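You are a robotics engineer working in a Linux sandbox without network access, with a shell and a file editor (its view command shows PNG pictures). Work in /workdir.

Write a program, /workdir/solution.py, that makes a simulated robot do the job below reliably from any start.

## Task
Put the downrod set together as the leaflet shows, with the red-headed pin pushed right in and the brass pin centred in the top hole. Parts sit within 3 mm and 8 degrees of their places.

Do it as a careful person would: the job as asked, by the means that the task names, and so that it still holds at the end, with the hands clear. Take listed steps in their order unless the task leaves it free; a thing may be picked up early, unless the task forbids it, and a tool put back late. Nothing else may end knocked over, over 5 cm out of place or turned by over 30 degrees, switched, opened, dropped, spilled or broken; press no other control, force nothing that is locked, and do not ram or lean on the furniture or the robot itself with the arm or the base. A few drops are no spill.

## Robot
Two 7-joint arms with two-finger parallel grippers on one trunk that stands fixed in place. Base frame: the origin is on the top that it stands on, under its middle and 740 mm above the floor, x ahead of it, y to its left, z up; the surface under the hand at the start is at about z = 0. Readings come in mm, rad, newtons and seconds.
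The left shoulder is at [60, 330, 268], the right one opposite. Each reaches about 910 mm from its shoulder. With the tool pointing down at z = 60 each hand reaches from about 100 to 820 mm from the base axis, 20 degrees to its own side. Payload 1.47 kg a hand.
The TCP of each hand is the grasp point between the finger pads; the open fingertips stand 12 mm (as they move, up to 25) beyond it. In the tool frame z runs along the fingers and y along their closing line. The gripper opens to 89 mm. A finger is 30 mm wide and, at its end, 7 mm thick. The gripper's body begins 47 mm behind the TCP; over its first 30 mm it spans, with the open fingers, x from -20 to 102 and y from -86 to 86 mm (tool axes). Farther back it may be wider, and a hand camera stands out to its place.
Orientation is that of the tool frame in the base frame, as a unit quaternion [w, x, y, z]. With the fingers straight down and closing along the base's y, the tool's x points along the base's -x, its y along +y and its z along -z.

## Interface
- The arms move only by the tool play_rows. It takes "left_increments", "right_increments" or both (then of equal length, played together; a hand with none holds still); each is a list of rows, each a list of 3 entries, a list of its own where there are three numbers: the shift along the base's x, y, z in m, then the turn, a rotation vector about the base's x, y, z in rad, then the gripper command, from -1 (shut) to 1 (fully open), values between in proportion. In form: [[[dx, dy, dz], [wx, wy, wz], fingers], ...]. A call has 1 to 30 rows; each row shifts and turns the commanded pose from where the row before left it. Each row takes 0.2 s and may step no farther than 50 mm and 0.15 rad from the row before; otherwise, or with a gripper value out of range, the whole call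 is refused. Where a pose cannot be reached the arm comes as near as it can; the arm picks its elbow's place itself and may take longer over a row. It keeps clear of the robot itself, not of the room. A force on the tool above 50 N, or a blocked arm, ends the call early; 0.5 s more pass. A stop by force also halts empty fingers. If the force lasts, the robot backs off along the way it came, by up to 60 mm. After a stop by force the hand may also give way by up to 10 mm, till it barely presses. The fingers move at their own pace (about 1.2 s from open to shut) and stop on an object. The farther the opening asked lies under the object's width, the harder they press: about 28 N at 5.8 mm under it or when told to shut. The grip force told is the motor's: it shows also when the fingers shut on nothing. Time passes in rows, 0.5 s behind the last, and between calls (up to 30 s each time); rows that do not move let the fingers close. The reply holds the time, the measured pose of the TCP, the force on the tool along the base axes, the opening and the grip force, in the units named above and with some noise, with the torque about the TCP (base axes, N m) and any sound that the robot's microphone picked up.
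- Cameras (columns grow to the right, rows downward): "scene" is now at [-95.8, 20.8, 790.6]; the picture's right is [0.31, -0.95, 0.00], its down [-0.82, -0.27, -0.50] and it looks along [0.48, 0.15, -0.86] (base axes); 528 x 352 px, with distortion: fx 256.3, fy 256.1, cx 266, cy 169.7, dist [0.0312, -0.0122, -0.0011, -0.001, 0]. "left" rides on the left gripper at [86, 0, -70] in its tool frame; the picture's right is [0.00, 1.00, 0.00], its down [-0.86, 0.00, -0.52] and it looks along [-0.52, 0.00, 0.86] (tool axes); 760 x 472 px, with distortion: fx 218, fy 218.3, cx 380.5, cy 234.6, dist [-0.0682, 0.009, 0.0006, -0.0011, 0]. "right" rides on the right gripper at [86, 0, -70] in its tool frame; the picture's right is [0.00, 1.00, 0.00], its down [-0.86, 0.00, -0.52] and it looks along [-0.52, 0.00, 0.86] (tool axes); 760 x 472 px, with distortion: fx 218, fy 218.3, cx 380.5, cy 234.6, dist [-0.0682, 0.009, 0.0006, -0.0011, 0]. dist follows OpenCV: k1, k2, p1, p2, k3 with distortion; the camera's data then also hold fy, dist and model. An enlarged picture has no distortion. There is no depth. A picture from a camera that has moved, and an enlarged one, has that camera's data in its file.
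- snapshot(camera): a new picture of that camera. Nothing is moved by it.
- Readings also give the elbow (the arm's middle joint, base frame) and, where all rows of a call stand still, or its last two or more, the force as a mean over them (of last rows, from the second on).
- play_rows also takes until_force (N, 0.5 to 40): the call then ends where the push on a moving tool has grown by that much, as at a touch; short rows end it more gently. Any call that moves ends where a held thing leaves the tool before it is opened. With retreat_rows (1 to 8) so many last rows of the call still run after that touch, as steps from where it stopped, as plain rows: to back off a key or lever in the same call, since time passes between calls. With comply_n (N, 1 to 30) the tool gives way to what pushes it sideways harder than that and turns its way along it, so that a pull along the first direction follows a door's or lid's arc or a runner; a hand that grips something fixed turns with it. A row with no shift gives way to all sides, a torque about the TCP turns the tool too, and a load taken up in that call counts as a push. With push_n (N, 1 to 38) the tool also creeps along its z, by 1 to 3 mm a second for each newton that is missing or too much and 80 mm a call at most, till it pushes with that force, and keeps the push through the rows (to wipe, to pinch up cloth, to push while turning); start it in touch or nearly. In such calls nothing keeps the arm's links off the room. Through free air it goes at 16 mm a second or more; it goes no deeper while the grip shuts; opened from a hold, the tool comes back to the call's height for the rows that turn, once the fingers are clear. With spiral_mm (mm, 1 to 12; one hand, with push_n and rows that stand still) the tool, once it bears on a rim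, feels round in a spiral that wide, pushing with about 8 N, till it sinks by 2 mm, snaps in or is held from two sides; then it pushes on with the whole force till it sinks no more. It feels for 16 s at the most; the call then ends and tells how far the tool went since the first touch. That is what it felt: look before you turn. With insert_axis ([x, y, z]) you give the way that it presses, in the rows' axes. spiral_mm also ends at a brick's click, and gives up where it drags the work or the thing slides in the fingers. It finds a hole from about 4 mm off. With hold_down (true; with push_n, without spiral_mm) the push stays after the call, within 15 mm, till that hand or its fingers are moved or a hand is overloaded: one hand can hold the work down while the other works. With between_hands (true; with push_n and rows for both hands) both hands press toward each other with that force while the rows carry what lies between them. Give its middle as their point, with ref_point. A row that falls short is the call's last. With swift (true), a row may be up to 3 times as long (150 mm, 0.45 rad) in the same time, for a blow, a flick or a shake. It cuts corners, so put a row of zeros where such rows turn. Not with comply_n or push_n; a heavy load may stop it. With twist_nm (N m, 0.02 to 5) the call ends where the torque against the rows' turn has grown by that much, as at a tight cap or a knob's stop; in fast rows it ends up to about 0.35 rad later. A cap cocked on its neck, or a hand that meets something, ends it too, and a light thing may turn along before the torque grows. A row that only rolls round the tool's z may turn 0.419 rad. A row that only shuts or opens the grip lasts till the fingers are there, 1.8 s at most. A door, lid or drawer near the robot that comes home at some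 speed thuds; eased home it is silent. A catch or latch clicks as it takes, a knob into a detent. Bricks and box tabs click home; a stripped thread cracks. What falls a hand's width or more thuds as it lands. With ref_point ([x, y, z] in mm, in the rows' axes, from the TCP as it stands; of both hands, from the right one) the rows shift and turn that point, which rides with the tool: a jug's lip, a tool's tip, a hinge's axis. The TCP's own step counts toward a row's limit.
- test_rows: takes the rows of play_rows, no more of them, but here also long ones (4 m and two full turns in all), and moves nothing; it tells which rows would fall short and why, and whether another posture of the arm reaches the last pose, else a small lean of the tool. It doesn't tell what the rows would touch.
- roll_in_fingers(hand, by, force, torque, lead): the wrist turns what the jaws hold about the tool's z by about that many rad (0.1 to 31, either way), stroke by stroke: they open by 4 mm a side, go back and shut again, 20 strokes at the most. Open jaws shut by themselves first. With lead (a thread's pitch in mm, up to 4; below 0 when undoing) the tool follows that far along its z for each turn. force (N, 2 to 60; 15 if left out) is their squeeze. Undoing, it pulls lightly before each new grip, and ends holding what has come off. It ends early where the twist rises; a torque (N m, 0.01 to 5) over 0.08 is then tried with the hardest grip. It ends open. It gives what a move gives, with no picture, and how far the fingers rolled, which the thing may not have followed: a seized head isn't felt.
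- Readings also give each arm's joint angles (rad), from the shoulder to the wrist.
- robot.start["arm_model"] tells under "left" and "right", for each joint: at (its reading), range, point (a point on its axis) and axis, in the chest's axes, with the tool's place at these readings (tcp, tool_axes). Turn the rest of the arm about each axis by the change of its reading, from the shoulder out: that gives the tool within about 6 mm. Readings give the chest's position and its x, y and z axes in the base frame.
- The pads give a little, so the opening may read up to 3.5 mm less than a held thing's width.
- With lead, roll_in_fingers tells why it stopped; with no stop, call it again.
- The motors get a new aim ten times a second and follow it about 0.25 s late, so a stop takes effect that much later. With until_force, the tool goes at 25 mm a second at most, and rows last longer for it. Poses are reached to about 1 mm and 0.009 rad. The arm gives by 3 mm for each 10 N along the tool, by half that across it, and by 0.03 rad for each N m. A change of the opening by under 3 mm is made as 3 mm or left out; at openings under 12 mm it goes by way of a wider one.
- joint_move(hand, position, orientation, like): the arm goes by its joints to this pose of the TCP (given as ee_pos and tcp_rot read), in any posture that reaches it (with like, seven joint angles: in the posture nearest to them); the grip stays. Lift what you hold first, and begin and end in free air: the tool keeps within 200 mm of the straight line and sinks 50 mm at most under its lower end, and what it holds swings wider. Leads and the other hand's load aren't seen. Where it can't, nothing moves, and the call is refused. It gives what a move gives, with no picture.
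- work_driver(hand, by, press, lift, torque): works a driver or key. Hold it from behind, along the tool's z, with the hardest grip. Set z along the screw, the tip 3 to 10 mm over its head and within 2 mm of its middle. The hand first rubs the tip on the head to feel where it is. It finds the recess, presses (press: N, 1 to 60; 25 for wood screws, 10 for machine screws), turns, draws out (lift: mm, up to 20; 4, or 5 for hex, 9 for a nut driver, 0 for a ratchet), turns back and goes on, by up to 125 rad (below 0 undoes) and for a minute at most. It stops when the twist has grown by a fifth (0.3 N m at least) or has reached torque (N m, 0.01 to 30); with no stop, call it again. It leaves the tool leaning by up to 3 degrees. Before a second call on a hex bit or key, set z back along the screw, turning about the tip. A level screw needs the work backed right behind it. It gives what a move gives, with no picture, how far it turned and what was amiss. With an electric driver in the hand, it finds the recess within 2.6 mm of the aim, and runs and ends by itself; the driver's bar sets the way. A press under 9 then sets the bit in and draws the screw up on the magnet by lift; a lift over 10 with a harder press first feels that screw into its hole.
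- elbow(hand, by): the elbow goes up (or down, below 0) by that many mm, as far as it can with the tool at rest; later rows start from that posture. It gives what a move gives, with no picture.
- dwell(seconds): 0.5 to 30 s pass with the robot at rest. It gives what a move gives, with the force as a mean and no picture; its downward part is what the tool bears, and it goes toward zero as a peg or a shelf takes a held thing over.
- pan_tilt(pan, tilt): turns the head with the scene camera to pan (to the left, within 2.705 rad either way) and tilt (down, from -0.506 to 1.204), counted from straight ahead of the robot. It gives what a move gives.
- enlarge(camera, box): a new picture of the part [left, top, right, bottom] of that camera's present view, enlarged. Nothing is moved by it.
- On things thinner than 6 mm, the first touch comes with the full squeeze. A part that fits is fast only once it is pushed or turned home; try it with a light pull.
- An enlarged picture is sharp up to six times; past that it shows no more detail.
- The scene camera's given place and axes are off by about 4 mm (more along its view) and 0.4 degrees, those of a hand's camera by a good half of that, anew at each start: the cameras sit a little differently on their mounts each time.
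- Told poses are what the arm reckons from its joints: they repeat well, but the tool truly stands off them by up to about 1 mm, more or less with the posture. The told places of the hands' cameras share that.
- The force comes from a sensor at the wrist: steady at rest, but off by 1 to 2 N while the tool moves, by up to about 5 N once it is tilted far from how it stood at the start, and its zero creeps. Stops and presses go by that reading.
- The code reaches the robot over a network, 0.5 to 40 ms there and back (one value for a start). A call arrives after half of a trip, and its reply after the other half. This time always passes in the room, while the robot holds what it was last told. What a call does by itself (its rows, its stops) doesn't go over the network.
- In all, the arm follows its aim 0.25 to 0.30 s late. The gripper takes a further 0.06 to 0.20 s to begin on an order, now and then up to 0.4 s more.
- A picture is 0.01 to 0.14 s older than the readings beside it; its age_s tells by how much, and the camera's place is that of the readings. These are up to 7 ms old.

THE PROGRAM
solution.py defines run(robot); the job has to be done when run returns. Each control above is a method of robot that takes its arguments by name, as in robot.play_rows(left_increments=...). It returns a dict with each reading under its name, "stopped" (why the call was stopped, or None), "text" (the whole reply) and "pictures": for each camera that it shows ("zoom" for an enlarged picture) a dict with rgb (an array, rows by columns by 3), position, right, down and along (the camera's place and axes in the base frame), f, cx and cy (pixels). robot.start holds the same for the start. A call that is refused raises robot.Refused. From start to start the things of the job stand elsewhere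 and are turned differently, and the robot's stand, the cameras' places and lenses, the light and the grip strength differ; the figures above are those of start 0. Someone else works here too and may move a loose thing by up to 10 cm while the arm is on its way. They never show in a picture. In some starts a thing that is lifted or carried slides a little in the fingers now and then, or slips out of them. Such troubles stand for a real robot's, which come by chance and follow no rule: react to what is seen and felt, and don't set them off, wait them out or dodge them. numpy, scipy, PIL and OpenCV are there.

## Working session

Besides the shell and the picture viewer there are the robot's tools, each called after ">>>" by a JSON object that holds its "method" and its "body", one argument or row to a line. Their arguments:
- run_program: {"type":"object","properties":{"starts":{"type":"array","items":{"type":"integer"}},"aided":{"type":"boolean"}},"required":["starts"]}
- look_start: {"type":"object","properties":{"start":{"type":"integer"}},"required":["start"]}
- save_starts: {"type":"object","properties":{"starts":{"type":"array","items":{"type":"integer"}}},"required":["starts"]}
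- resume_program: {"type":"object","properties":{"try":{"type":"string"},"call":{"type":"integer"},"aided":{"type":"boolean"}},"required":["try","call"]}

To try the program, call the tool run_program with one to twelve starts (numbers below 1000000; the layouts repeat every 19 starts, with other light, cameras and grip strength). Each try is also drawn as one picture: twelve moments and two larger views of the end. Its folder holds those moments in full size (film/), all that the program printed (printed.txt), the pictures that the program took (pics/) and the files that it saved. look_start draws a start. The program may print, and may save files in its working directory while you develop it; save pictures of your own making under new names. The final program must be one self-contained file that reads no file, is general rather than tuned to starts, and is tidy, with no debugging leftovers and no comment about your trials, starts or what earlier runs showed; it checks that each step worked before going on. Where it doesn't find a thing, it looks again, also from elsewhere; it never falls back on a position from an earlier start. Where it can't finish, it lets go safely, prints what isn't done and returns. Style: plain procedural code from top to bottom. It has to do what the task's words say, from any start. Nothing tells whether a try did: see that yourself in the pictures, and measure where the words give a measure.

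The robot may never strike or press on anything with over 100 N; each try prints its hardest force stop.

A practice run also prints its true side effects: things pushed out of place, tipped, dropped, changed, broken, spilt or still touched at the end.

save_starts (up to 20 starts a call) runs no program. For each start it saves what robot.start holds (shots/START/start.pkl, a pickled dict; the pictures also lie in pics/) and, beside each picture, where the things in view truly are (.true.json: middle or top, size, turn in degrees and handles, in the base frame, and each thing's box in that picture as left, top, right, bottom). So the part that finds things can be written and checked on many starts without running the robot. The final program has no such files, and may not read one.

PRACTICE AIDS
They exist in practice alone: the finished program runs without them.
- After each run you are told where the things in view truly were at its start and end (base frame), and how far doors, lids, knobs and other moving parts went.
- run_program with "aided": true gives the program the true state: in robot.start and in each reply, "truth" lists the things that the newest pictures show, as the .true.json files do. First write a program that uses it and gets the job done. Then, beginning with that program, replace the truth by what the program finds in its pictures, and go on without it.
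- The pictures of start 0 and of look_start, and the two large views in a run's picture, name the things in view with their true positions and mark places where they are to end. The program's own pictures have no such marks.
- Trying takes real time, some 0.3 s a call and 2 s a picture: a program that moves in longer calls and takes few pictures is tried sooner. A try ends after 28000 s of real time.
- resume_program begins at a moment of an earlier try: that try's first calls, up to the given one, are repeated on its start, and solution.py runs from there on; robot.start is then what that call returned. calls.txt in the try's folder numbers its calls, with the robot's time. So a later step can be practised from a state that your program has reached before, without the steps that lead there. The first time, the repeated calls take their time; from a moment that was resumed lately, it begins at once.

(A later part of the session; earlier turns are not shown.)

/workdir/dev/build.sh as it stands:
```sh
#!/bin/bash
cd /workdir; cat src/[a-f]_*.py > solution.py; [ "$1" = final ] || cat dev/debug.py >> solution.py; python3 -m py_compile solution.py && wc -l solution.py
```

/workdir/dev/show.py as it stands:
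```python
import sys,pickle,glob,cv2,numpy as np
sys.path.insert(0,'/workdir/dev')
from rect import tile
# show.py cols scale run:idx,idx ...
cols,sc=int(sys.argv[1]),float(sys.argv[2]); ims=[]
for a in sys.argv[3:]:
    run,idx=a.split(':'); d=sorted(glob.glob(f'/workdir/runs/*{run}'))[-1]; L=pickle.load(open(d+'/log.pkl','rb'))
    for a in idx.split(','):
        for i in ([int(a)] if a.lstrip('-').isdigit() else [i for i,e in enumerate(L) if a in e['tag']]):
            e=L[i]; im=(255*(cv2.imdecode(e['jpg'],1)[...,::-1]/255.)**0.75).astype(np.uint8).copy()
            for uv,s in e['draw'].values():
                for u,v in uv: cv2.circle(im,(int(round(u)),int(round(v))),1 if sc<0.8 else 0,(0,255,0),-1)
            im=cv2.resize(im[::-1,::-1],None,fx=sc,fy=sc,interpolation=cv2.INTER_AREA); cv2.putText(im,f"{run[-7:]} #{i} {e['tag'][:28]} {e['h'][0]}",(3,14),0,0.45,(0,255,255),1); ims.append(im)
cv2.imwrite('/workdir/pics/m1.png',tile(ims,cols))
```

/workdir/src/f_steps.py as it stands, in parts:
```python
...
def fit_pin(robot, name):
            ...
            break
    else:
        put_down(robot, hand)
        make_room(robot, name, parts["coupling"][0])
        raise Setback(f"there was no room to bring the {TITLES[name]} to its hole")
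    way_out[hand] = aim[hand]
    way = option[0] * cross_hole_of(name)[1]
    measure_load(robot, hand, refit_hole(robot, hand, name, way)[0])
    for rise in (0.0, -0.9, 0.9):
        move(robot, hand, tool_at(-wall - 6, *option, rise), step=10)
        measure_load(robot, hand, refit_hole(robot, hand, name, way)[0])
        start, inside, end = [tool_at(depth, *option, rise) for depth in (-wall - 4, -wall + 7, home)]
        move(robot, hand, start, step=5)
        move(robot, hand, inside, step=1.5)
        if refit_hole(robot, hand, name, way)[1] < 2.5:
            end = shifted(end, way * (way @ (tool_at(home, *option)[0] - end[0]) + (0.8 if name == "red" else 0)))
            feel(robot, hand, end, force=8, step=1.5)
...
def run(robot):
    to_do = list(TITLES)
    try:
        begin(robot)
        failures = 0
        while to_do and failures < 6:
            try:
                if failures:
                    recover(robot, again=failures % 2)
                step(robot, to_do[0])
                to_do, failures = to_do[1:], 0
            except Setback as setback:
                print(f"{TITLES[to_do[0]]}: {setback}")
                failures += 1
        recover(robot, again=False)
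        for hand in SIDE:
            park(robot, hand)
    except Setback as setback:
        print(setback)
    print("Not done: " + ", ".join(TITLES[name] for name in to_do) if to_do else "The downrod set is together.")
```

View /workdir/runs/017_start0/film.png

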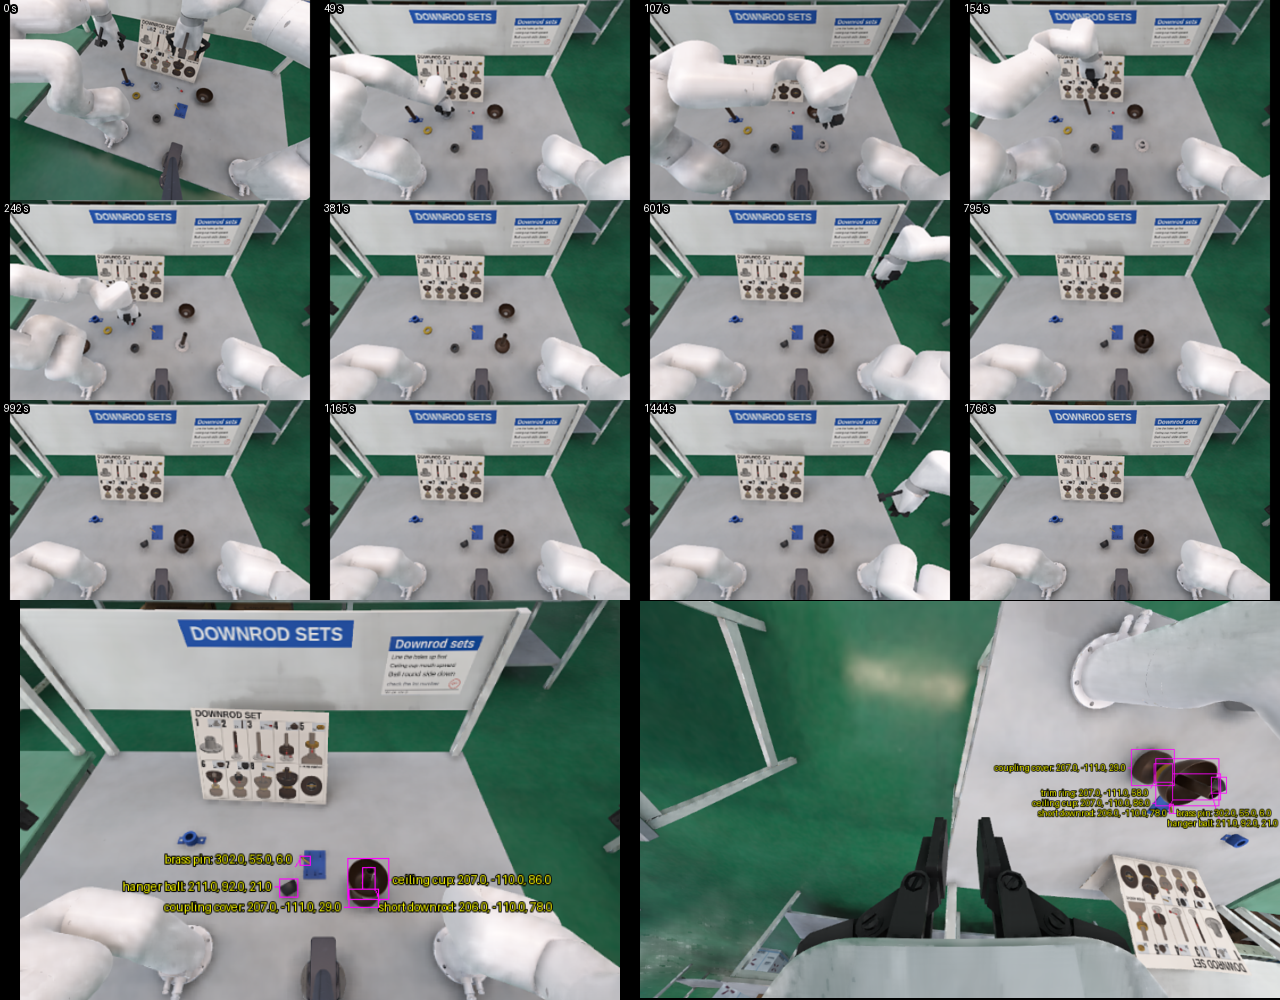

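```bash
cd /workdir && cut -c1-210 runs/017*/log.txt | sed -n 141,290p | sed 's/ q \[[^]]*\]//'
```

```text
 269.6 l move<fit_pin 1 [ 285.7 -100.6   37. ] yaw 178 lean 35 F [0.0, -0.1, -0.2] w 12.7  
 269.6   fit coupling refit_hole<fit_pin # [43] 0.70 at [ 207.82 -111.26   -0.33] d [ 0.21 -0.   -0.16] rot [0.   0.   0.08] yaw 0.0
 269.6   fit red measure_load<fit_pin # [43] 0.63 at [ 229.67 -111.2    20.51] d [0.01 0.1  0.04] rot [-0.   -0.09  0.12] yaw -90.4
 271.0 l move<fit_pin 1 [ 283.9 -100.7   36.9] yaw 179 lean 35 F [0.3, -0.1, -0.2] w 12.7  
 273.5 l move<fit_pin 8 [ 272.7 -100.    36.7] yaw 179 lean 35 F [0.2, 0.0, -0.2] w 12.7  
 273.5   fit coupling refit_hole<fit_pin # [44] 0.70 at [ 207.84 -111.33   -0.  ] d [ 0.01 -0.07  0.33] rot [0.   0.   0.25] yaw 0.3
 278.6 l feel<fit_pin 20 [ 242.9 -100.1   37.2] yaw 179 lean 35 F [1.7, 0.2, 0.1] w 12.7  
 278.6   fit coupling refit_hole<fit_pin # [45] 0.62 at [ 206.33 -110.89   -0.05] d [-1.51  0.44 -0.05] rot [0.   0.   0.36] yaw 0.6
 280.6 l grip<let_go 2 [ 242.3 -100.2   37. ] yaw 179 lean 35 F [0.2, 0.0, -0.1] w 22.4  
 282.1 l move<fit_pin 3 [ 264.  -100.3   36.9] yaw 179 lean 35 F [0.2, 0.1, -0.2] w 22.4  
 294.3 l park<go 53 [231.2 575.7 339.5] yaw 169 lean 0 F [0.1, -0.1, -0.3] w 19.6  
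 305.4 r go<measure_set 40 [ 206.3 -110.9  195.6] yaw 93 lean 0 F [0.4, 0.5, 0.0] w 49.6  
 305.4   fit rod refit_rod<measure_set # [46] 0.81 at [ 206.23 -110.9     5.03] d [0.17 0.33 0.75] rot [-0.15  0.   -0.  ] yaw 2.5
 305.4   fit coupling pin_offset<check_pin # [47] 0.74 at [ 206.49 -110.6     0.09] d [-0.02 -0.42  0.14] rot [ 0.    0.   -0.04] yaw 0.6
 305.4   fit red pin_offset<check_pin # [47] 0.27 at [ 181.19 -111.12   21.73] d [-0.03 -0.25  0.7 ] rot [-0.04 -0.02  0.  ] yaw 0.6
 305.4   fit red pin_offset<check_pin # [47] 0.74 at [ 186.49 -110.73   21.7 ] d [0.   0.08 3.01] rot [ 0.45  0.02 -0.  ] yaw -179.6
 305.4   fit red pin_offset<check_pin # [47] 0.78 at [ 186.48 -110.55   21.67] d [ 0.03  0.26 -0.01] rot [0.74 0.06 0.  ] yaw -179.8
 305.4   fit red pin_offset<check_pin # [47] 0.27 at [ 190.27 -110.97   21.69] d [ 0.01 -0.2   0.78] rot [ 0.1  -0.11 -0.  ] yaw 0.6
 305.4   fit red pin_offset<check_pin # [47] 0.24 at [ 190.31 -110.9    21.64] d [ 0.06 -0.13 -2.18] rot [ 0.16 -0.21 -0.  ] yaw 0.5
 305.4   fit red pin_offset<check_pin # [47] 0.15 at [ 194.61 -111.06   21.72] d [-0.02 -0.33 -0.88] rot [ 0.09 -0.05  0.  ] yaw 0.6
 305.4   fit red pin_offset<check_pin # [47] 0.30 at [ 200.73 -111.72   21.42] d [ 0.28 -1.06  2.24] rot [-0.07 -0.93  0.  ] yaw 0.6
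 305.4 == STEP cover
 316.2 r park<go 40 [ 231.9 -575.5  339.3] yaw -169 lean 0 F [0.5, 0.3, -0.1] w 19.6  
 322.3 l go<approach 23 [234.3 378.6 208.4] yaw 30 lean 20 F [0.3, 0.1, -0.4] w 52.4  
 322.3   scan # 48 {'ring': [300.0, 315.0], 'cover': [204.0, 430.0], 'ball': [189.0, 142.0], 'brass': [302.0, 51.0]} (array([290.86,  26.16]), -1)
 324.6 l go<pick 3 [204.7 430.9 109.4] yaw 30 lean 20 F [0.2, -0.1, -0.3] w 52.4  
 324.6   fit cover measure<pick # [49] 0.60 at [204.15 429.89   0.07] d [-0.   -0.46  0.07] rot [0. 0. 0.] yaw 0.0
 324.6   take cover {'cost': 8.8, 'room': 30.0, 'direct': 1.0}
 326.0 l move<take 1 [204.8 430.9 109.4] yaw 30 lean 20 F [0.1, 0.0, -0.3] w 52.4  
 329.0 l feel<take 10 [204.8 430.6  64. ] yaw 30 lean 20 F [0.1, -0.1, -0.2] w 52.4  
 331.0 l grip<take 2 [204.9 430.6  63.9] yaw 30 lean 20 F [0.0, -0.1, -0.1] w 32.8  
 332.5 l move<take 3 [204.7 430.  109.2] yaw 30 lean 20 F [0.1, 0.1, -1.0] w 32.8  
 340.9 l go<thread 32 [ 250.1 -108.6  238.1] yaw -177 lean 20 F [0.0, -0.4, -1.0] w 32.8  
 340.9   fit rod refit_rod<thread # [50] 0.77 at [ 206.1  -110.87    5.02] d [-0.13 -0.35 -0.01] rot [-0.13 -0.03 -1.14] yaw 1.4
 340.9   fit cover measure_load<thread # [51] 0.66 at [ 250.24 -108.62  169.57] d [2.6  0.14 4.25] rot [-0.01 -0.08 -0.  ] yaw 152.8
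 342.6 l move<thread 2 [ 206.  -110.9  243.2] yaw -177 lean 20 F [0.1, -0.4, -1.0] w 32.8  
 343.9 l move<lower 2 [ 205.8 -111.1  191.7] yaw -177 lean 20 F [0.1, -0.4, -1.0] w 32.8  
 346.7 l feel<lower 9 [ 205.9 -111.2  178.7] yaw -177 lean 20 F [-0.1, -0.4, -1.0] w 32.8  
 350.7 l feel<lower 15 [ 206.2 -111.   106.7] yaw -177 lean 20 F [0.1, -0.3, -1.0] w 32.8  
 352.2 l grip<let_go 2 [ 206.2 -111.1  106.7] yaw -177 lean 20 F [0.1, -0.5, -0.5] w 45.2  
 353.8 l move<thread 3 [ 205.7 -110.7  198. ] yaw -178 lean 20 F [0.0, -0.5, -0.7] w 45.2  
 365.9 l park<go 51 [232.  576.2 339. ] yaw 169 lean 0 F [0.2, -0.4, -0.4] w 20.0  
 373.9 r go<measure_set 27 [ 206.4 -110.   197.3] yaw 1 lean 0 F [-0.1, -0.2, 0.2] w 49.6  
 373.9   fit rod refit_rod<measure_set # [52] 0.75 at [ 206.09 -110.66    4.98] d [ 0.05 -0.13 -0.04] rot [0.07 0.16 0.58] yaw 1.9
 373.9   fit cover check_seat<step # [53] 0.56 at [ 206.83 -110.89    5.53] d [ 0.33 -0.06 -0.47] rot [0.06 0.62 0.  ] yaw 0.0
 373.9 == STEP ring
 381.1 r park<go 27 [ 231.8 -575.5  339.8] yaw -169 lean 0 F [-0.1, -0.2, 0.2] w 19.6  
 388.3 l go<approach 27 [300.2 374.9 168.8] yaw -0 lean 0 F [0.4, -0.6, -0.3] w 67.2  
 388.3   scan # 54 {'ring': [300.0, 315.0]} (array([290.86,  26.16]), -1)
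 390.4 l go<pick 3 [299.5 315.2  69.6] yaw -0 lean 0 F [0.5, -0.5, -0.3] w 67.2  
 390.4   fit ring measure<pick # [55] 0.67 at [299.87 315.15   0.22] d [-0.18 -0.25  0.22] rot [0. 0. 0.] yaw 0.0
 390.4   take ring {'cost': 0.0, 'room': 30.0, 'direct': 1.0}
 391.9 l move<take 1 [300.5 315.2  69.4] yaw -0 lean 0 F [0.4, -0.5, -0.4] w 67.2  
 394.6 l feel<take 9 [300.1 315.3  24. ] yaw -0 lean 0 F [0.4, -0.4, -0.4] w 67.2  
 396.6 l grip<take 2 [300.  315.3  24.1] yaw -0 lean 0 F [0.5, -0.4, -0.2] w 48.0  
 398.2 l move<take 3 [299.8 315.4  69.3] yaw -0 lean 0 F [0.4, -0.6, -1.0] w 48.0  
 403.3 l go<thread 20 [ 177.8 -112.1  198.6] yaw 2 lean 0 F [0.4, -0.6, -0.8] w 47.2  
 403.3   fit rod refit_rod<thread # [56] 0.73 at [ 206.24 -110.88    5.13] d [-0.27 -0.05  0.15] rot [ 0.02 -0.02  0.08] yaw 2.0
 403.3   fit ring measure_load<thread # [57] 0.73 at [ 177.62 -112.22  174.64] d [0.09 0.24 0.27] rot [ 0.12 -0.04 -0.  ] yaw 2.2
 404.8 l move<thread 1 [ 206.3 -110.9  199.1] yaw 2 lean 0 F [0.1, -0.6, -0.8] w 47.2  
 405.9 l move<lower 1 [ 206.2 -110.4  179.6] yaw 2 lean 0 F [0.4, -0.5, -0.9] w 47.2  
 408.7 l feel<lower 9 [ 206.4 -110.8  166.2] yaw 2 lean 0 F [0.5, -0.6, -0.8] w 47.2  
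 412.1 l feel<lower 12 [ 205.8 -110.9  108.2] yaw 2 lean 0 F [0.4, -0.5, -0.9] w 47.2  
 413.8 l grip<let_go 2 [ 205.8 -110.9  108.1] yaw 2 lean 0 F [0.3, -0.6, -0.5] w 59.2  
 415.4 l move<thread 3 [ 206.  -110.9  197.7] yaw 2 lean 0 F [0.6, -0.5, -0.5] w 59.2  
 423.9 l park<go 31 [232.4 575.8 341. ] yaw 170 lean 0 F [0.6, -0.6, -0.6] w 20.4  
 432.3 r go<measure_set 28 [ 206.1 -111.3  197.9] yaw 2 lean 0 F [-0.2, -0.4, 0.0] w 49.6  
 432.3   fit rod refit_rod<measure_set # [58] 0.78 at [ 205.9  -110.27    5.01] d [-0.28  0.67 -0.12] rot [ 0.08  0.26 -0.12] yaw 1.9
 432.3   fit ring check_seat<step # [59] 0.71 at [ 207.1  -110.67   52.38] d [ 0.55 -0.2  -0.02] rot [-0.09  0.39  0.  ] yaw -0.0
 432.3 == STEP cup
 436.4 r go<approach 11 [ 422.3 -166.2  206.8] yaw 30 lean 0 F [-0.5, -0.2, 0.4] w 24.8  
 436.4   scan # 60 {'cup': [416.0, -154.0], 'brass': [301.0, 57.0]} (array([290.34,  25.5 ]), -1)
 438.9 r go<pick 3 [ 392.6 -114.   106.3] yaw 30 lean 0 F [-0.4, -0.2, 0.2] w 24.8  
 438.9   fit cup measure<pick # [61] 0.75 at [ 416.61 -154.68   -0.08] d [ 0.44 -0.37 -0.08] rot [0. 0. 0.] yaw 0.0
 438.9   take cup {'cost': 0.0, 'room': 30.0, 'direct': 1.0}
 440.4 r move<take 1 [ 392.7 -114.1  106.4] yaw 30 lean 0 F [-0.4, -0.4, 0.3] w 24.8  
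 443.4 r feel<take 10 [ 393.3 -114.2   61.5] yaw 30 lean 0 F [-0.4, -0.2, 0.2] w 24.8  
 445.4 r grip<take 2 [ 393.3 -114.2   61.7] yaw 30 lean 0 F [-0.4, -0.6, 0.7] w 5.6  
 447.1 r move<take 4 [ 393.3 -114.6  106.1] yaw 30 lean 0 F [-0.2, -0.3, -0.7] w 5.6  
 451.1 r go<thread 14 [150.6 -65.2 236.7] yaw 2 lean 0 F [-0.5, -0.1, -1.0] w 5.6  
 451.1   fit rod refit_rod<thread # [62] 0.81 at [ 207.01 -110.44    5.21] d [0.46 0.03 0.2 ] rot [ 0.03 -0.1  -0.02] yaw 1.9
 451.1   fit cup measure_load<thread # [63] 0.66 at [ 152.16 -111.18  174.62] d [ 0.06 -1.01  0.41] rot [ 0.46 -0.56 -0.  ] yaw -27.9
 452.8 r move<thread 2 [205.  -64.2 236.7] yaw 2 lean 1 F [-0.5, -0.3, -0.8] w 5.6  
 453.9 r move<lower 1 [204.4 -64.3 216.9] yaw 2 lean 1 F [-0.6, 0.0, -1.1] w 5.6  
 456.7 r feel<lower 9 [204.6 -64.4 204.2] yaw 2 lean 1 F [-0.6, 0.0, -1.0] w 5.6  
 460.1 r feel<lower 12 [205.  -63.9 148.2] yaw 2 lean 1 F [-0.6, -0.2, -0.8] w 5.6  
 461.6 r grip<let_go 2 [204.9 -64.8 148.3] yaw 2 lean 1 F [-0.6, 0.0, -0.1] w 18.1  
 463.0 r move<thread 2 [204.7 -64.5 198.5] yaw 2 lean 1 F [-0.4, -0.1, -0.2] w 18.1  
 464.4 r go<measure_set 2 [ 206.  -110.1  198.4] yaw 2 lean 0 F [-0.8, -0.3, 0.0] w 50.0  
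 464.4   fit rod refit_rod<measure_set # [64] 0.69 at [ 205.54 -110.51    5.38] d [-1.21  0.01  0.17] rot [0.07 0.44 0.34] yaw 2.2
 464.4   fit cup check_seat<step # [65] 0.84 at [ 206.94 -110.     62.91] d [ 0.29  0.67 -0.49] rot [-0.07  0.1   0.  ] yaw -0.0
 464.4 == STEP ball
 468.8 r go<approach 14 [131.  157.1 186.7] yaw 75 lean 0 F [-0.7, 0.1, 0.3] w 64.8  
 468.8   scan # 66 {'ball': [190.0, 142.0], 'brass': [304.0, 53.0]} (array([289.57,  26.46]), 0)
 471.0 r go<pick 3 [189.4 141.7  85.8] yaw 75 lean 0 F [-0.6, -0.3, 0.0] w 64.8  
 471.0   fit ball measure<pick # [67] 0.57 at [190.1  141.64   0.01] d [-0.24 -0.63  0.01] rot [0. 0. 0.] yaw 0.0
 471.0   take ball {'cost': 0.0, 'room': 30.0, 'direct': 1.0}
 472.6 r move<take 1 [190.5 141.8  85.8] yaw 75 lean 0 F [-0.7, -0.1, -0.3] w 64.8  
 475.3 r feel<take 9 [190.4 142.   41.4] yaw 75 lean 0 F [-0.6, 0.2, 0.0] w 64.8  
 477.3 r grip<take 2 [190.5 142.1  41.5] yaw 75 lean 0 F [-0.6, 0.0, 0.1] w 44.0  
 478.9 r move<take 3 [190.4 141.3  86.4] yaw 75 lean 0 F [-0.8, -0.1, -0.3] w 44.0  
 481.0 r go<thread 14 [198.8  24.8 157.3] yaw 42 lean 0 F [-0.9, -0.1, -0.6] w 0.0 stopped in row 7 (right hand): the held thing left the tool; the commanded pose is now t
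 481.0 !! SETBACK stopped in row 7 (right hand): the held thing left the tool; the commanded pose is now the measured one
 483.9 r go<search 10 [198.7  24.7 300.5] yaw 0 lean 0 F [-0.6, -0.4, -0.3] w 0.0  
 483.9   scan # 68 {'brass': [303.0, 55.0]} (array([291.29,  25.73]), -1)
 487.2 r go<search 9 [350.1  -0.3 380. ] yaw 0 lean 0 F [-0.8, -0.3, 0.2] w 0.0  
 487.2   scan # 69 {'brass': [303.0, 56.0]} (array([291.84,  25.87]), 0)
 494.7 r park<go 27 [ 231.9 -575.5  341.2] yaw -169 lean 0 F [-0.6, -0.4, -0.2] w 20.0  
 501.1 l go<search 27 [350.2 280.1 379.8] yaw 0 lean 0 F [0.6, -0.8, -0.4] w 20.4  
 501.1   scan # 70 {'brass': [302.0, 54.0]} (array([290.59,  26.58]), 0)
 507.9 l park<go 27 [231.9 575.3 340.7] yaw 169 lean 0 F [0.6, -1.0, -0.4] w 20.4  
 515.3 r go<search 27 [ 349.7 -279.7  380.4] yaw -0 lean 0 F [-0.6, -0.3, 0.1] w 20.0  
 515.3   scan # 71 {'brass': [302.0, 56.0]} (array([291.65,  23.48]), 0)
 518.9 r go<search 10 [ 250.4 -120.   259.7] yaw 0 lean 0 F [-0.8, -0.1, -0.6] w 20.0  
 518.9   scan # 72 {'brass': [303.0, 57.0]} (array([291.08,  25.75]), 0)
 525.9 r park<go 27 [ 232.1 -575.7  341. ] yaw -170 lean 0 F [-0.7, -0.2, -0.5] w 20.0  
 532.3 l go<search 27 [249.9 120.8 260.5] yaw 0 lean 0 F [0.5, -0.9, -0.3] w 20.4  
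 532.3   scan # 73 {'brass': [302.0, 54.0]} (array([290.15,  25.5 ]), -1)
 539.2 l park<go 27 [232.  575.5 341.4] yaw 169 lean 0 F [0.4, -0.8, -0.4] w 20.4  
 546.5 r go<search 27 [ 275.4 -409.8  260.4] yaw -0 lean 0 F [-0.5, -0.7, -0.3] w 20.0  
 546.5   scan # 74 {} (array([290.15,  25.5 ]), -1)
 553.2 r park<go 27 [ 232.1 -575.5  341.1] yaw -169 lean 0 F [-0.5, -0.3, -0.4] w 20.0  
 559.6 l go<search 27 [275.9 409.7 260.7] yaw 0 lean 0 F [0.5, -0.7, -0.5] w 20.4  
 559.6   scan # 75 {} (array([290.15,  25.5 ]), -1)
 566.4 l park<go 27 [232.5 575.9 340.8] yaw 170 lean 0 F [0.5, -0.7, -0.6] w 20.4  
 573.8 r go<search 27 [ 430.  -120.1  260.1] yaw -0 lean 0 F [-0.9, -0.6, -0.1] w 20.0  
 573.8   scan # 76 {'brass': [302.0, 55.0]} (array([290.94,  25.12]), 0)
 580.6 r park<go 27 [ 232.1 -575.7  340.4] yaw -170 lean 0 F [-0.7, -0.4, -0.4] w 20.0  
 587.0 l go<search 27 [430. 120. 261.] yaw -0 lean 0 F [0.3, -0.7, -0.6] w 20.4  
 587.0   scan # 77 {'brass': [301.0, 55.0]} (array([291.87,  25.6 ]), 0)
 593.8 l park<go 27 [231.7 575.5 341.1] yaw 170 lean 0 F [0.6, -0.8, -0.5] w 20.4  
 601.1 r go<search 27 [ 430.7 -400.2  260.3] yaw -0 lean 0 F [-0.9, -0.6, -0.4] w 20.0  
 601.1   scan # 78 {} (array([291.87,  25.6 ]), 0)
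 607.8 r park<go 27 [ 232.4 -575.8  340.4] yaw -169 lean 0 F [-0.6, -0.6, -0.5] w 20.0  
 614.2 l go<search 27 [429.9 399.5 260.6] yaw 0 lean 0 F [0.5, -0.7, -0.4] w 20.4  
 614.2   scan # 79 {'brass': [301.0, 52.0]} (array([291.49,  28.41]), 0)
 621.0 l park<go 27 [232.1 576.  340.7] yaw 170 lean 0 F [0.5, -1.0, -0.5] w 20.4  
 631.2 r go<search 39 [ 250.2 -120.3  260. ] yaw 86 lean 0 F [-0.4, -0.5, -0.5] w 20.0  
 631.2   scan # 80 {'brass': [303.0, 55.0]} (array([290.04,  25.55]), -1)
 641.0 r park<go 39 [ 232.4 -575.7  340.7] yaw -170 lean 0 F [-0.4, -0.6, -0.7] w 20.0  
 645.6 l go<search 18 [249.9 120.2 261.7] yaw 86 lean 0 F [0.6, -0.9, -0.3] w 20.4  
 645.6   scan # 81 {'brass': [303.0, 53.0]} (array([289.28,  25.82]), 0)
 650.7 l park<go 18 [232.1 575.7 340.8] yaw 169 lean 0 F [0.3, -0.7, -0.3] w 20.4  
 661.0 r go<search 39 [ 275.7 -408.9  259.9] yaw 86 lean 0 F [-0.6, -0.4, -0.6] w 20.0  
 661.0   scan # 82 {} (array([289.28,  25.82]), 0)
 670.6 r park<go 39 [ 232.3 -575.6  340.2] yaw -170 lean 0 F [-0.9, -0.8, -0.3] w 20.0  
 674.8 l go<search 16 [275.5 409.5 260.5] yaw 86 lean 0 F [0.2, -0.5, -0.4] w 20.4  
 674.8   scan # 83 {} (array([289.28,  25.82]), 0)
 679.2 l park<go 16 [231.6 575.8 341.2] yaw 169 lean 0 F [0.2, -0.7, -0.5] w 20.4  
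 689.6 r go<search 39 [ 429.6 -120.4  259.9] yaw 86 lean 0 F [-0.7, -0.6, -0.5] w 20.0  
```

```bash
cd /workdir && ls runs/017*/ runs/017*/film; grep -n -i "left the tool\|thud\|sound" runs/017*/calls.txt | head; head -30 runs/017*/calls.txt; ls runs
```

```text
runs/017_start0/:
calls.txt
film
film.png
log.pkl
log.txt
pics
printed.txt
solution.py

runs/017_start0/film:
00_0s.png
01_49s.png
02_107s.png
03_154s.png
04_246s.png
05_381s.png
06_601s.png
07_795s.png
08_992s.png
09_1165s.png
10_1444s.png
11_1766s.png
1 2.6 s play_rows
2 4.6 s play_rows
3 6.7 s play_rows
4 12.3 s play_rows
5 13.5 s pan_tilt
6 13.5 s enlarge
7 18.8 s play_rows
8 24.4 s play_rows
9 24.4 s test_rows
10 30.8 s play_rows
11 30.8 s enlarge
12 31.7 s test_rows
13 35.2 s play_rows
14 35.2 s enlarge
15 36.2 s test_rows
16 39.8 s play_rows
17 39.9 s enlarge
18 40.6 s test_rows
19 42.2 s play_rows
20 42.2 s enlarge
21 43.7 s play_rows
22 46.9 s play_rows
23 48.8 s play_rows
24 50.6 s play_rows
25 50.6 s test_rows
26 54.8 s play_rows
27 54.8 s enlarge
28 56.0 s play_rows
29 58.2 s play_rows
30 60.0 s play_rows
002_start0
003_start0
004_start0
005_start0
006_start0
007_start0
008_start0
009_start0
010_start0
011_start0
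012_start0
012_start6
013_start0
013_start1
013_start2
013_start3
013_start4
013_start5
013_start6
013_start7
013_start8
013_start9
014_start0
014_start1
014_start11
014_start14
014_start16
014_start18
014_start5
014_start7
014_start8
014_start9
015_start9
016_start0
017_start0
```

```bash
cd /workdir && python3 dev/show.py 3 0.55 017_start0:19,21,31,40,41,44,47,68,65 && python3 - <<'E'
p='/workdir/src/f_steps.py'; s=open(p).read()
s=s.replace("for rise in (0.0, -0.9, 0.9):","for rise in (-0.5, -1.3, 0.4):")
s=s.replace("                failures += 1\n","                failures += 1 + 5 * ('cannot find' in str(setback))\n")
open(p,'w').write(s)
E
dev/build.sh
```

```text
1610 solution.py
```

View /workdir/pics/m1.png

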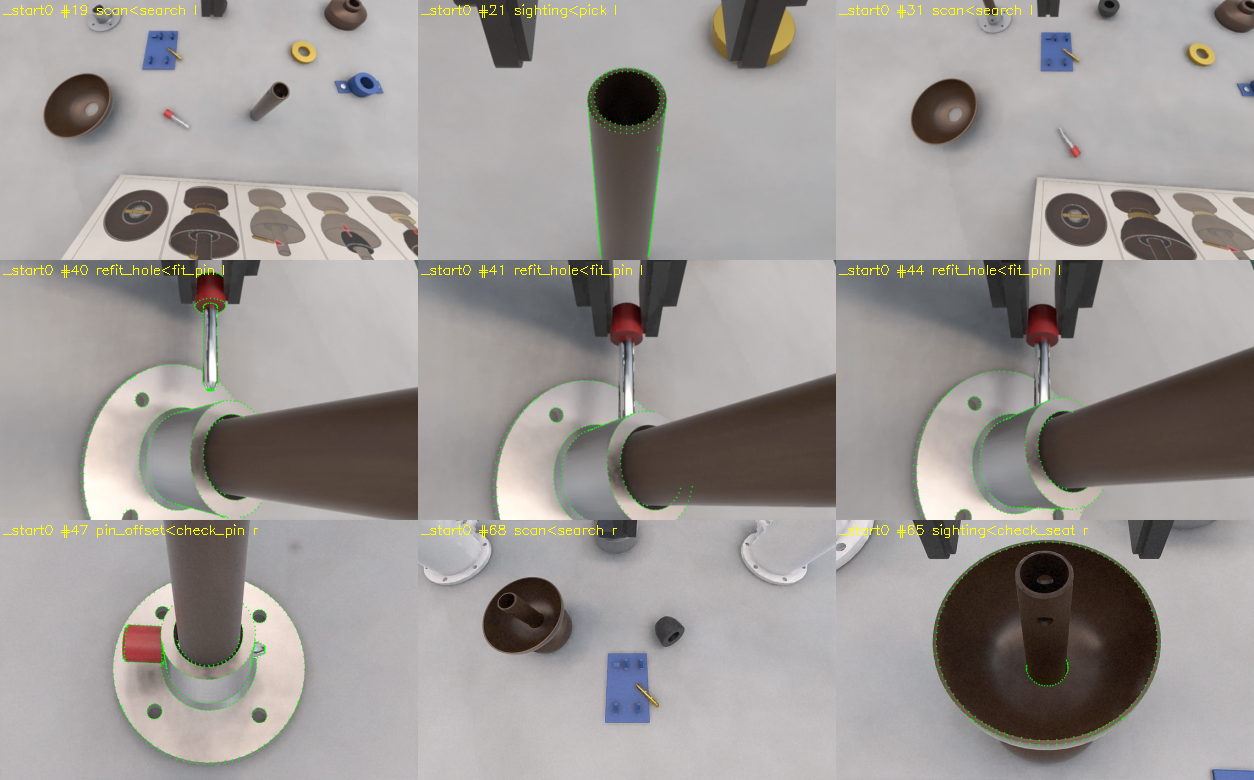

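>>> {"method": "run_program", "body": {
  "starts": [1,2,3,4,5,6]
}}

```text
start 1: the program ran to its end; ended at 433 s after 198 calls; force stops 0; side effects: none; picture: runs/018_start1/film.png
truly, at the start (base frame, mm): motor coupling middle [355.0, 108.0, 18.0], turned -136.0 degrees; short downrod middle [320.0, 505.0, 73.0], turned -60.0 degrees; red-headed pin middle [175.0, 247.0, 5.0], turned -153.0 degrees; coupling cover middle [381.0, 234.0, 23.0], turned 45.0 degrees; trim ring middle [244.0, 554.0, 6.0], turned 120.0 degrees; ceiling cup middle [204.0, 15.0, 23.0], turned 81.0 degrees; hanger ball middle [280.0, 339.0, 15.0], turned -45.0 degrees; brass pin middle [301.0, 245.0, 3.0], turned 98.0 degrees; downrod leaflet middle [570.0, 238.0, 133.0], turned -91.0 degrees
truly, at the end (base frame, mm): motor coupling middle [349.0, 101.0, 18.0], turned 180.0 degrees; short downrod middle [406.0, 53.0, 30.0], turned -116.0 degrees; red-headed pin middle [175.0, 247.0, 5.0], turned -153.0 degrees; coupling cover middle [381.0, 234.0, 23.0], turned 45.0 degrees; trim ring middle [244.0, 554.0, 6.0], turned 120.0 degrees; ceiling cup middle [204.0, 15.0, 23.0], turned 81.0 degrees; hanger ball middle [280.0, 339.0, 15.0], turned -45.0 degrees; brass pin middle [301.0, 245.0, 3.0], turned 98.0 degrees
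coupling: the right hand cannot get round the coupling
rod: stopped in row 23 (left hand): the held thing left the tool; the commanded pose is now the measured one
rod: cannot find the rod
Not done: rod, red-headed pin, cover, trim ring, ceiling cup, hanger ball, brass pin

start 2: the program ran to its end; ended at 509 s after 297 calls; force stops 0; side effects: none; picture: runs/018_start2/film.png
truly, at the start (base frame, mm): motor coupling middle [119.0, 84.0, 18.0], turned 83.0 degrees; short downrod middle [370.0, 455.0, 73.0], turned -60.0 degrees; red-headed pin middle [322.0, 177.0, 5.0], turned 22.0 degrees; coupling cover middle [418.0, 196.0, 23.0], turned -84.0 degrees; trim ring middle [359.0, 362.0, 6.0], turned -142.0 degrees; ceiling cup middle [356.0, -32.0, 23.0], turned 43.0 degrees; hanger ball middle [246.0, 332.0, 15.0], turned -148.0 degrees; brass pin middle [263.0, 257.0, 3.0], turned 166.0 degrees; downrod leaflet middle [616.0, 171.0, 133.0], turned -88.0 degrees
truly, at the end (base frame, mm): motor coupling middle [182.0, -111.0, 18.0], turned 1.0 degrees; short downrod middle [182.0, -110.0, 78.0], turned -180.0 degrees; red-headed pin middle [187.0, -110.0, 22.0], turned 1.0 degrees; coupling cover middle [182.0, -111.0, 29.0], turned -75.0 degrees; trim ring middle [182.0, -111.0, 58.0], turned 171.0 degrees; ceiling cup middle [181.0, -110.0, 86.0], turned 179.0 degrees; hanger ball middle [182.0, -110.0, 81.0], turned 137.0 degrees; brass pin middle [182.0, -111.0, 133.0], turned 1.0 degrees
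red-headed pin: the red-headed pin would not go through its hole
The downrod set is together.

start 3: the program ran to its end; ended at 379 s after 222 calls; force stops 3, the hardest at 82 N; side effects: dr tube is still touched; picture: runs/018_start3/film.png
truly, at the start (base frame, mm): motor coupling middle [227.0, 196.0, 18.0], turned 53.0 degrees; short downrod middle [370.0, 455.0, 73.0], turned -60.0 degrees; red-headed pin middle [106.0, 114.0, 5.0], turned -87.0 degrees; coupling cover middle [291.0, 329.0, 23.0], turned -115.0 degrees; trim ring middle [503.0, 412.0, 6.0], turned 3.0 degrees; ceiling cup middle [409.0, -92.0, 23.0], turned -4.0 degrees; hanger ball middle [418.0, 214.0, 15.0], turned -95.0 degrees; brass pin middle [440.0, 23.0, 3.0], turned 57.0 degrees; downrod leaflet middle [622.0, 146.0, 133.0], turned -91.0 degrees
truly, at the end (base frame, mm): motor coupling middle [263.0, 197.0, 18.0], turned -52.0 degrees; short downrod middle [264.0, 197.0, 78.0], turned 126.0 degrees; coupling cover middle [263.0, 197.0, 29.0], turned 70.0 degrees; trim ring middle [264.0, 197.0, 58.0], turned 8.0 degrees; ceiling cup middle [409.0, -92.0, 23.0], turned -4.0 degrees; hanger ball middle [418.0, 214.0, 15.0], turned -95.0 degrees; brass pin middle [440.0, 23.0, 3.0], turned 57.0 degrees; downrod leaflet middle [622.0, 146.0, 133.0], turned -91.0 degrees
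coupling: stopped in row 13 (left hand): the held thing left the tool; the commanded pose is now the measured one
trim ring: stopped in row 5 (left hand): the held thing left the tool; the commanded pose is now the measured one
trim ring: stopped in row 12 (left hand): the held thing left the tool; the commanded pose is now the measured one
trim ring: stopped in row 15 (left hand): the force on the tool passed its limit at 64 N (the readings are from after the stop); the commanded pose is now the measured one
trim ring: the rod is not where it was left
trim ring: stopped in row 16 (left hand): the force on the tool passed its limit at 61 N (the readings are from after the stop); the commanded pose is now the measured one
trim ring: the rod is not where it was left
stopped in row 16 (left hand): the force on the tool passed its limit at 82 N (the readings are from after the stop); the commanded pose is now the measured one
Not done: trim ring, ceiling cup, hanger ball, brass pin

start 4: the program ran to its end; ended at 520 s after 361 calls; force stops 0; side effects: none; picture: runs/018_start4/film.png
truly, at the start (base frame, mm): motor coupling middle [257.0, 101.0, 18.0], turned -157.0 degrees; short downrod middle [320.0, 405.0, 73.0], turned -60.0 degrees; red-headed pin middle [247.0, -65.0, 5.0], turned -6.0 degrees; coupling cover middle [316.0, 220.0, 23.0], turned 87.0 degrees; trim ring middle [139.0, 194.0, 6.0], turned -4.0 degrees; ceiling cup middle [288.0, -121.0, 23.0], turned 177.0 degrees; hanger ball middle [354.0, 22.0, 15.0], turned -84.0 degrees; brass pin middle [306.0, -12.0, 3.0], turned 54.0 degrees; downrod leaflet middle [553.0, 253.0, 133.0], turned -83.0 degrees
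truly, at the end (base frame, mm): motor coupling middle [242.0, 127.0, 18.0], turned -1.0 degrees; short downrod middle [242.0, 127.0, 78.0], turned -2.0 degrees; coupling cover middle [242.0, 127.0, 29.0], turned 114.0 degrees; trim ring middle [242.0, 127.0, 58.0], turned 74.0 degrees; ceiling cup middle [242.0, 126.0, 86.0], turned -66.0 degrees; hanger ball middle [242.0, 127.0, 81.0], turned -76.0 degrees; brass pin middle [242.0, 127.0, 133.0], turned 179.0 degrees
coupling: the right hand cannot get round the coupling
red-headed pin: the red-headed pin would not go through its hole
The downrod set is together.

start 5: the program ran to its end; ended at 512 s after 316 calls; force stops 0; side effects: none; picture: runs/018_start5/film.png
truly, at the start (base frame, mm): motor coupling middle [230.0, 341.0, 18.0], turned 80.0 degrees; short downrod middle [370.0, 355.0, 73.0], turned -60.0 degrees; red-headed pin middle [233.0, -134.0, 5.0], turned -26.0 degrees; coupling cover middle [136.0, 130.0, 23.0], turned 108.0 degrees; trim ring middle [173.0, 16.0, 6.0], turned 174.0 degrees; ceiling cup middle [343.0, -154.0, 23.0], turned -1.0 degrees; hanger ball middle [351.0, 176.0, 15.0], turned 52.0 degrees; brass pin middle [271.0, -46.0, 6.0], turned -100.0 degrees; downrod leaflet middle [597.0, 38.0, 133.0], turned -84.0 degrees
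truly, at the end (base frame, mm): motor coupling middle [259.0, 94.0, 18.0], turned 0.0 degrees; short downrod middle [259.0, 94.0, 78.0], turned 0.0 degrees; coupling cover middle [258.0, 94.0, 29.0], turned 42.0 degrees; trim ring middle [259.0, 94.0, 58.0], turned -105.0 degrees; ceiling cup middle [259.0, 93.0, 86.0], turned 4.0 degrees; hanger ball middle [259.0, 94.0, 81.0], turned 52.0 degrees; brass pin middle [259.0, 94.0, 133.0], turned -180.0 degrees
cover: the cover cannot be brought over the rod
cover: the cover cannot be brought over the rod
brass pin: stopped in row 4 (right hand): the held thing left the tool; the commanded pose is now the measured one
The downrod set is together.

start 6: the program ran to its end; ended at 608 s after 384 calls; force stops 0; side effects: none; picture: runs/018_start6/film.png
truly, at the start (base frame, mm): motor coupling middle [439.0, -144.0, 18.0], turned 145.0 degrees; short downrod middle [223.0, 18.0, 73.0], turned -15.0 degrees; red-headed pin middle [322.0, -409.0, 5.0], turned 17.0 degrees; coupling cover middle [184.0, -272.0, 23.0], turned -127.0 degrees; trim ring middle [320.0, -35.0, 6.0], turned -58.0 degrees; ceiling cup middle [525.0, -385.0, 23.0], turned 124.0 degrees; hanger ball middle [557.0, -522.0, 15.0], turned 147.0 degrees; brass pin middle [310.0, -244.0, 3.0], turned 155.0 degrees; downrod leaflet middle [491.0, 63.0, 133.0], turned -46.0 degrees
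truly, at the end (base frame, mm): motor coupling middle [177.0, -118.0, 18.0], turned -180.0 degrees; short downrod middle [177.0, -119.0, 78.0], turned 1.0 degrees; red-headed pin middle [183.0, -119.0, 22.0], turned 0.0 degrees; coupling cover middle [177.0, -118.0, 29.0], turned -156.0 degrees; trim ring middle [176.0, -119.0, 58.0], turned -109.0 degrees; ceiling cup middle [177.0, -118.0, 86.0], turned -24.0 degrees; hanger ball middle [176.0, -118.0, 81.0], turned 164.0 degrees; brass pin middle [177.0, -119.0, 133.0], turned 1.0 degrees; downrod leaflet middle [491.0, 63.0, 133.0], turned -46.0 degrees
coupling: the coupling was not where it was expected
rod: stopped in row 20 (left hand): the arm was blocked; the commanded pose is now the measured one
red-headed pin: stopped in row 11 (left hand): the arm was blocked (forearm on something outside); the commanded pose is now the measured one
red-headed pin: stopped in row 4 (left hand): the arm was blocked (forearm on something outside); the commanded pose is now the measured one
red-headed pin: stopped in row 4 (left hand): the arm was blocked (forearm on something outside); the commanded pose is now the measured one
red-headed pin: stopped in row 4 (left hand): the arm was blocked (forearm on something outside); the commanded pose is now the measured one
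red-headed pin: stopped in row 5 (left hand): the arm was blocked; the commanded pose is now the measured one
brass pin: the brass pin would not go through its hole
The downrod set is together.
```

```bash
cd /workdir && f=runs/018_start3/log.txt; n=$(grep -n "STEP ring" $f | head -1 | cut -d: -f1); sed -n "$n,\$p" $f | cut -c1-190 | sed 's/ q \[[^]]*\]//'; grep -B3 -A3 "SETBACK" $f | head -12 | cut -c1-190
```

```text
 294.9 == STEP ring
 302.7 r park<go 28 [ 231.3 -575.2  339.8] yaw -170 lean 0 F [0.4, 0.0, 0.1] w 19.6  
 312.4 l go<approach 37 [445.3 397.7 168.8] yaw -75 lean 0 F [-0.3, 0.1, 0.5] w 66.9  
 312.4   scan # 41 {'ring': [504.0, 412.0]} (array([288.72,  75.82]), -1)
 314.6 l go<pick 3 [503.6 413.2  68.8] yaw -75 lean 0 F [-0.1, -0.3, 0.7] w 66.9  
 314.6   fit ring measure<pick # [42] 0.78 at [503.27 411.96   0.11] d [-0.3  -0.35  0.11] rot [0. 0. 0.] yaw 0.0
 314.6   take ring {'cost': 0.0, 'room': 21.4, 'direct': 1.0}
 316.2 l move<take 1 [503.6 412.   68.6] yaw -75 lean 0 F [-0.3, 0.1, 0.3] w 66.9  
 318.9 l feel<take 9 [503.7 411.4  24.2] yaw -75 lean 0 F [-0.6, 0.3, 0.4] w 66.9  
 320.9 l grip<take 2 [503.6 411.4  24.3] yaw -75 lean 0 F [-0.8, 0.4, 0.8] w 46.8  
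 322.4 l move<take 3 [503.7 411.9  69.8] yaw -75 lean 0 F [-0.7, 0.1, 0.5] w 36.1 stopped in row 5 (left hand): the held thing left the tool; the comma
 322.4 !! SETBACK stopped in row 5 (left hand): the held thing left the tool; the commanded pose is now the measured one
 323.5 l move<recover 1 [503.8 412.1  69.6] yaw -75 lean 0 F [-0.5, -0.1, 0.5] w 0.0  
 327.5 l go<search 15 [503.1 411.9 299.7] yaw 0 lean 0 F [-0.5, 0.0, 0.5] w 0.0  
 327.5   scan # 43 {'ball': [417.0, 214.0], 'brass': [442.0, 24.0], 'ring': [505.0, 413.0]} (array([288.72,  75.82]), -1)
 327.5 == STEP ring
 333.4 l go<approach 15 [447.1 397.4 169. ] yaw -75 lean 0 F [-0.7, 0.2, 0.5] w 67.2  
 333.4   scan # 44 {'ring': [505.0, 413.0]} (array([288.72,  75.82]), -1)
 335.6 l go<pick 3 [504.7 413.5  68.6] yaw -75 lean 0 F [-0.5, 0.2, 0.5] w 67.2  
 335.6   fit ring measure<pick # [45] 0.80 at [505.1  412.3    0.33] d [ 0.11 -0.23  0.33] rot [0. 0. 0.] yaw 0.0
 335.6   take ring {'cost': 0.0, 'room': 19.9, 'direct': 1.0}
 337.0 l move<take 1 [505.6 412.5  69.9] yaw -75 lean 0 F [-0.4, 0.2, 0.3] w 67.2  
 340.0 l feel<take 10 [505.2 411.9  24.7] yaw -75 lean 0 F [-0.6, 0.1, 0.8] w 67.2  
 342.1 l grip<take 2 [505.2 411.9  24.7] yaw -75 lean 0 F [-0.5, 0.1, 0.6] w 46.5  
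 343.7 l move<take 3 [505.2 412.   69.8] yaw -75 lean 0 F [-0.6, -0.2, 0.3] w 46.5  
 349.2 l go<thread 22 [175.2 -91.4 199.4] yaw 2 lean 0 F [-0.3, 0.3, 0.5] w 46.5  
 349.2   fit rod refit_rod<thread # [46] 0.72 at [204.11 -90.51   5.53] d [0.01 0.15 0.65] rot [0.   0.18 0.18] yaw -177.4
 349.2   fit ring measure_load<thread # [47] 0.78 at [175.17 -91.59 175.34] d [ 0.45  0.03 -0.01] rot [-0.06 -0.02 -0.  ] yaw 77.3
 350.8 l move<thread 1 [204.9 -89.7 199.9] yaw 3 lean 0 F [-0.2, 0.4, 0.4] w 46.5  
 352.0 l move<lower 1 [204.6 -90.3 180.2] yaw 3 lean 0 F [-0.2, 0.0, 0.2] w 46.5  
 354.7 l feel<lower 9 [204.7 -90.8 166.7] yaw 3 lean 0 F [-0.5, 0.1, 0.6] w 46.5  
 357.4 l feel<lower 12 [204.7 -90.7 113.3] yaw 2 lean 0 F [-0.2, 0.2, 0.6] w 23.2 stopped in row 12 (left hand): the held thing left the tool; the comm
 357.4 !! SETBACK stopped in row 12 (left hand): the held thing left the tool; the commanded pose is now the measured one
 360.2 l move<recover 9 [204.3 -90.6 199.8] yaw 2 lean 0 F [-0.4, 0.1, -3.8] w 20.7  
 363.7 l go<put_down 14 [264.1 196.4 103.5] yaw -43 lean 1 F [-1.1, 0.5, -0.4] w 20.4 stopped in row 15 (left hand): the force on the tool passed its l
 363.7 == STEP ring
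 367.6 l go<thread 14 [175.5 -91.9 198.6] yaw 3 lean 0 F [-0.7, 0.1, -3.7] w 20.4  
 367.6   fit rod refit_rod<thread # [48] 0.11 at [190.98 -93.63   5.51] d [-13.59  -3.11  -0.01] rot [-0.2   0.47  0.05] yaw -177.3
 367.6 !! SETBACK the rod is not where it was left
 371.5 l go<put_down 15 [262.6 200.2 103.4] yaw -42 lean 1 F [-0.4, 0.3, -0.9] w 20.4 stopped in row 16 (left hand): the force on the tool passed its l
 371.5 == STEP ring
 375.5 l go<thread 14 [175.1 -92.7 198.6] yaw 3 lean 0 F [-0.5, 0.2, -4.0] w 20.4  
 375.5   fit rod refit_rod<thread # [49] 0.09 at [ 185.42 -100.12    5.82] d [-19.14  -9.6    0.3 ] rot [-1.33  2.29 -0.03] yaw -177.4
 375.5 !! SETBACK the rod is not where it was left
 379.4 l go<put_down 15 [261.4 199.3 103.7] yaw -42 lean 0 F [-2.3, 1.3, 1.9] w 20.4 stopped in row 16 (left hand): the force on the tool passed its li
  48.8 l grip<take 2 [223.2 198.1  39.6] yaw -45 lean 12 F [-0.3, 0.8, 1.0] w 31.6 q [ 0.3 -0.4  0.4  3.   0.2  0.7 -0.2]  
  50.5 l move<take 4 [223.3 197.5  84.8] yaw -45 lean 12 F [0.0, 0.1, -2.4] w 31.6 q [ 0.3 -0.6  0.4  2.9  0.2  0.9 -0.3]  
  53.5 l go<put_down 12 [220.1 -67.6  82.7] yaw -98 lean 11 F [-0.2, 0.1, 0.0] w 0.0 q [ 0.6  0.3  0.7  2.2 -0.3  0.9 -0.3] stopped in row 13 (left hand): the held thing left the tool; the c
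  53.5 !! SETBACK stopped in row 13 (left hand): the held thing left the tool; the commanded pose is now the measured one
  58.0 l go<search 18 [220.1 -67.3 300.7] yaw -0 lean 0 F [0.2, 0.4, -0.5] w 0.0 q [ 0.4 -0.2  0.7  2.   0.1  1.3  1.1]  
  58.0   scan # 4 {'red': [108.0, 114.0], 'coupling': [213.0, -93.0]} (array([290.61,  75.67]), 0)
  58.0 == STEP coupling
--
 318.9 l feel<take 9 [503.7 411.4  24.2] yaw -75 lean 0 F [-0.6, 0.3, 0.4] w 66.9 q [-1.5  1.6  1.6  2.2 -1.6  1.6 -0.6]  
 320.9 l grip<take 2 [503.6 411.4  24.3] yaw -75 lean 0 F [-0.8, 0.4, 0.8] w 46.8 q [-1.5  1.6  1.6  2.2 -1.6  1.6 -0.6]  
 322.4 l move<take 3 [503.7 411.9  69.8] yaw -75 lean 0 F [-0.7, 0.1, 0.5] w 36.1 q [-1.5  1.5  1.7  2.2 -1.5  1.6 -0.6] stopped in row 5 (left hand): the held thing left the tool; the comma
 322.4 !! SETBACK stopped in row 5 (left hand): the held thing left the tool; the commanded pose is now the measured one
```

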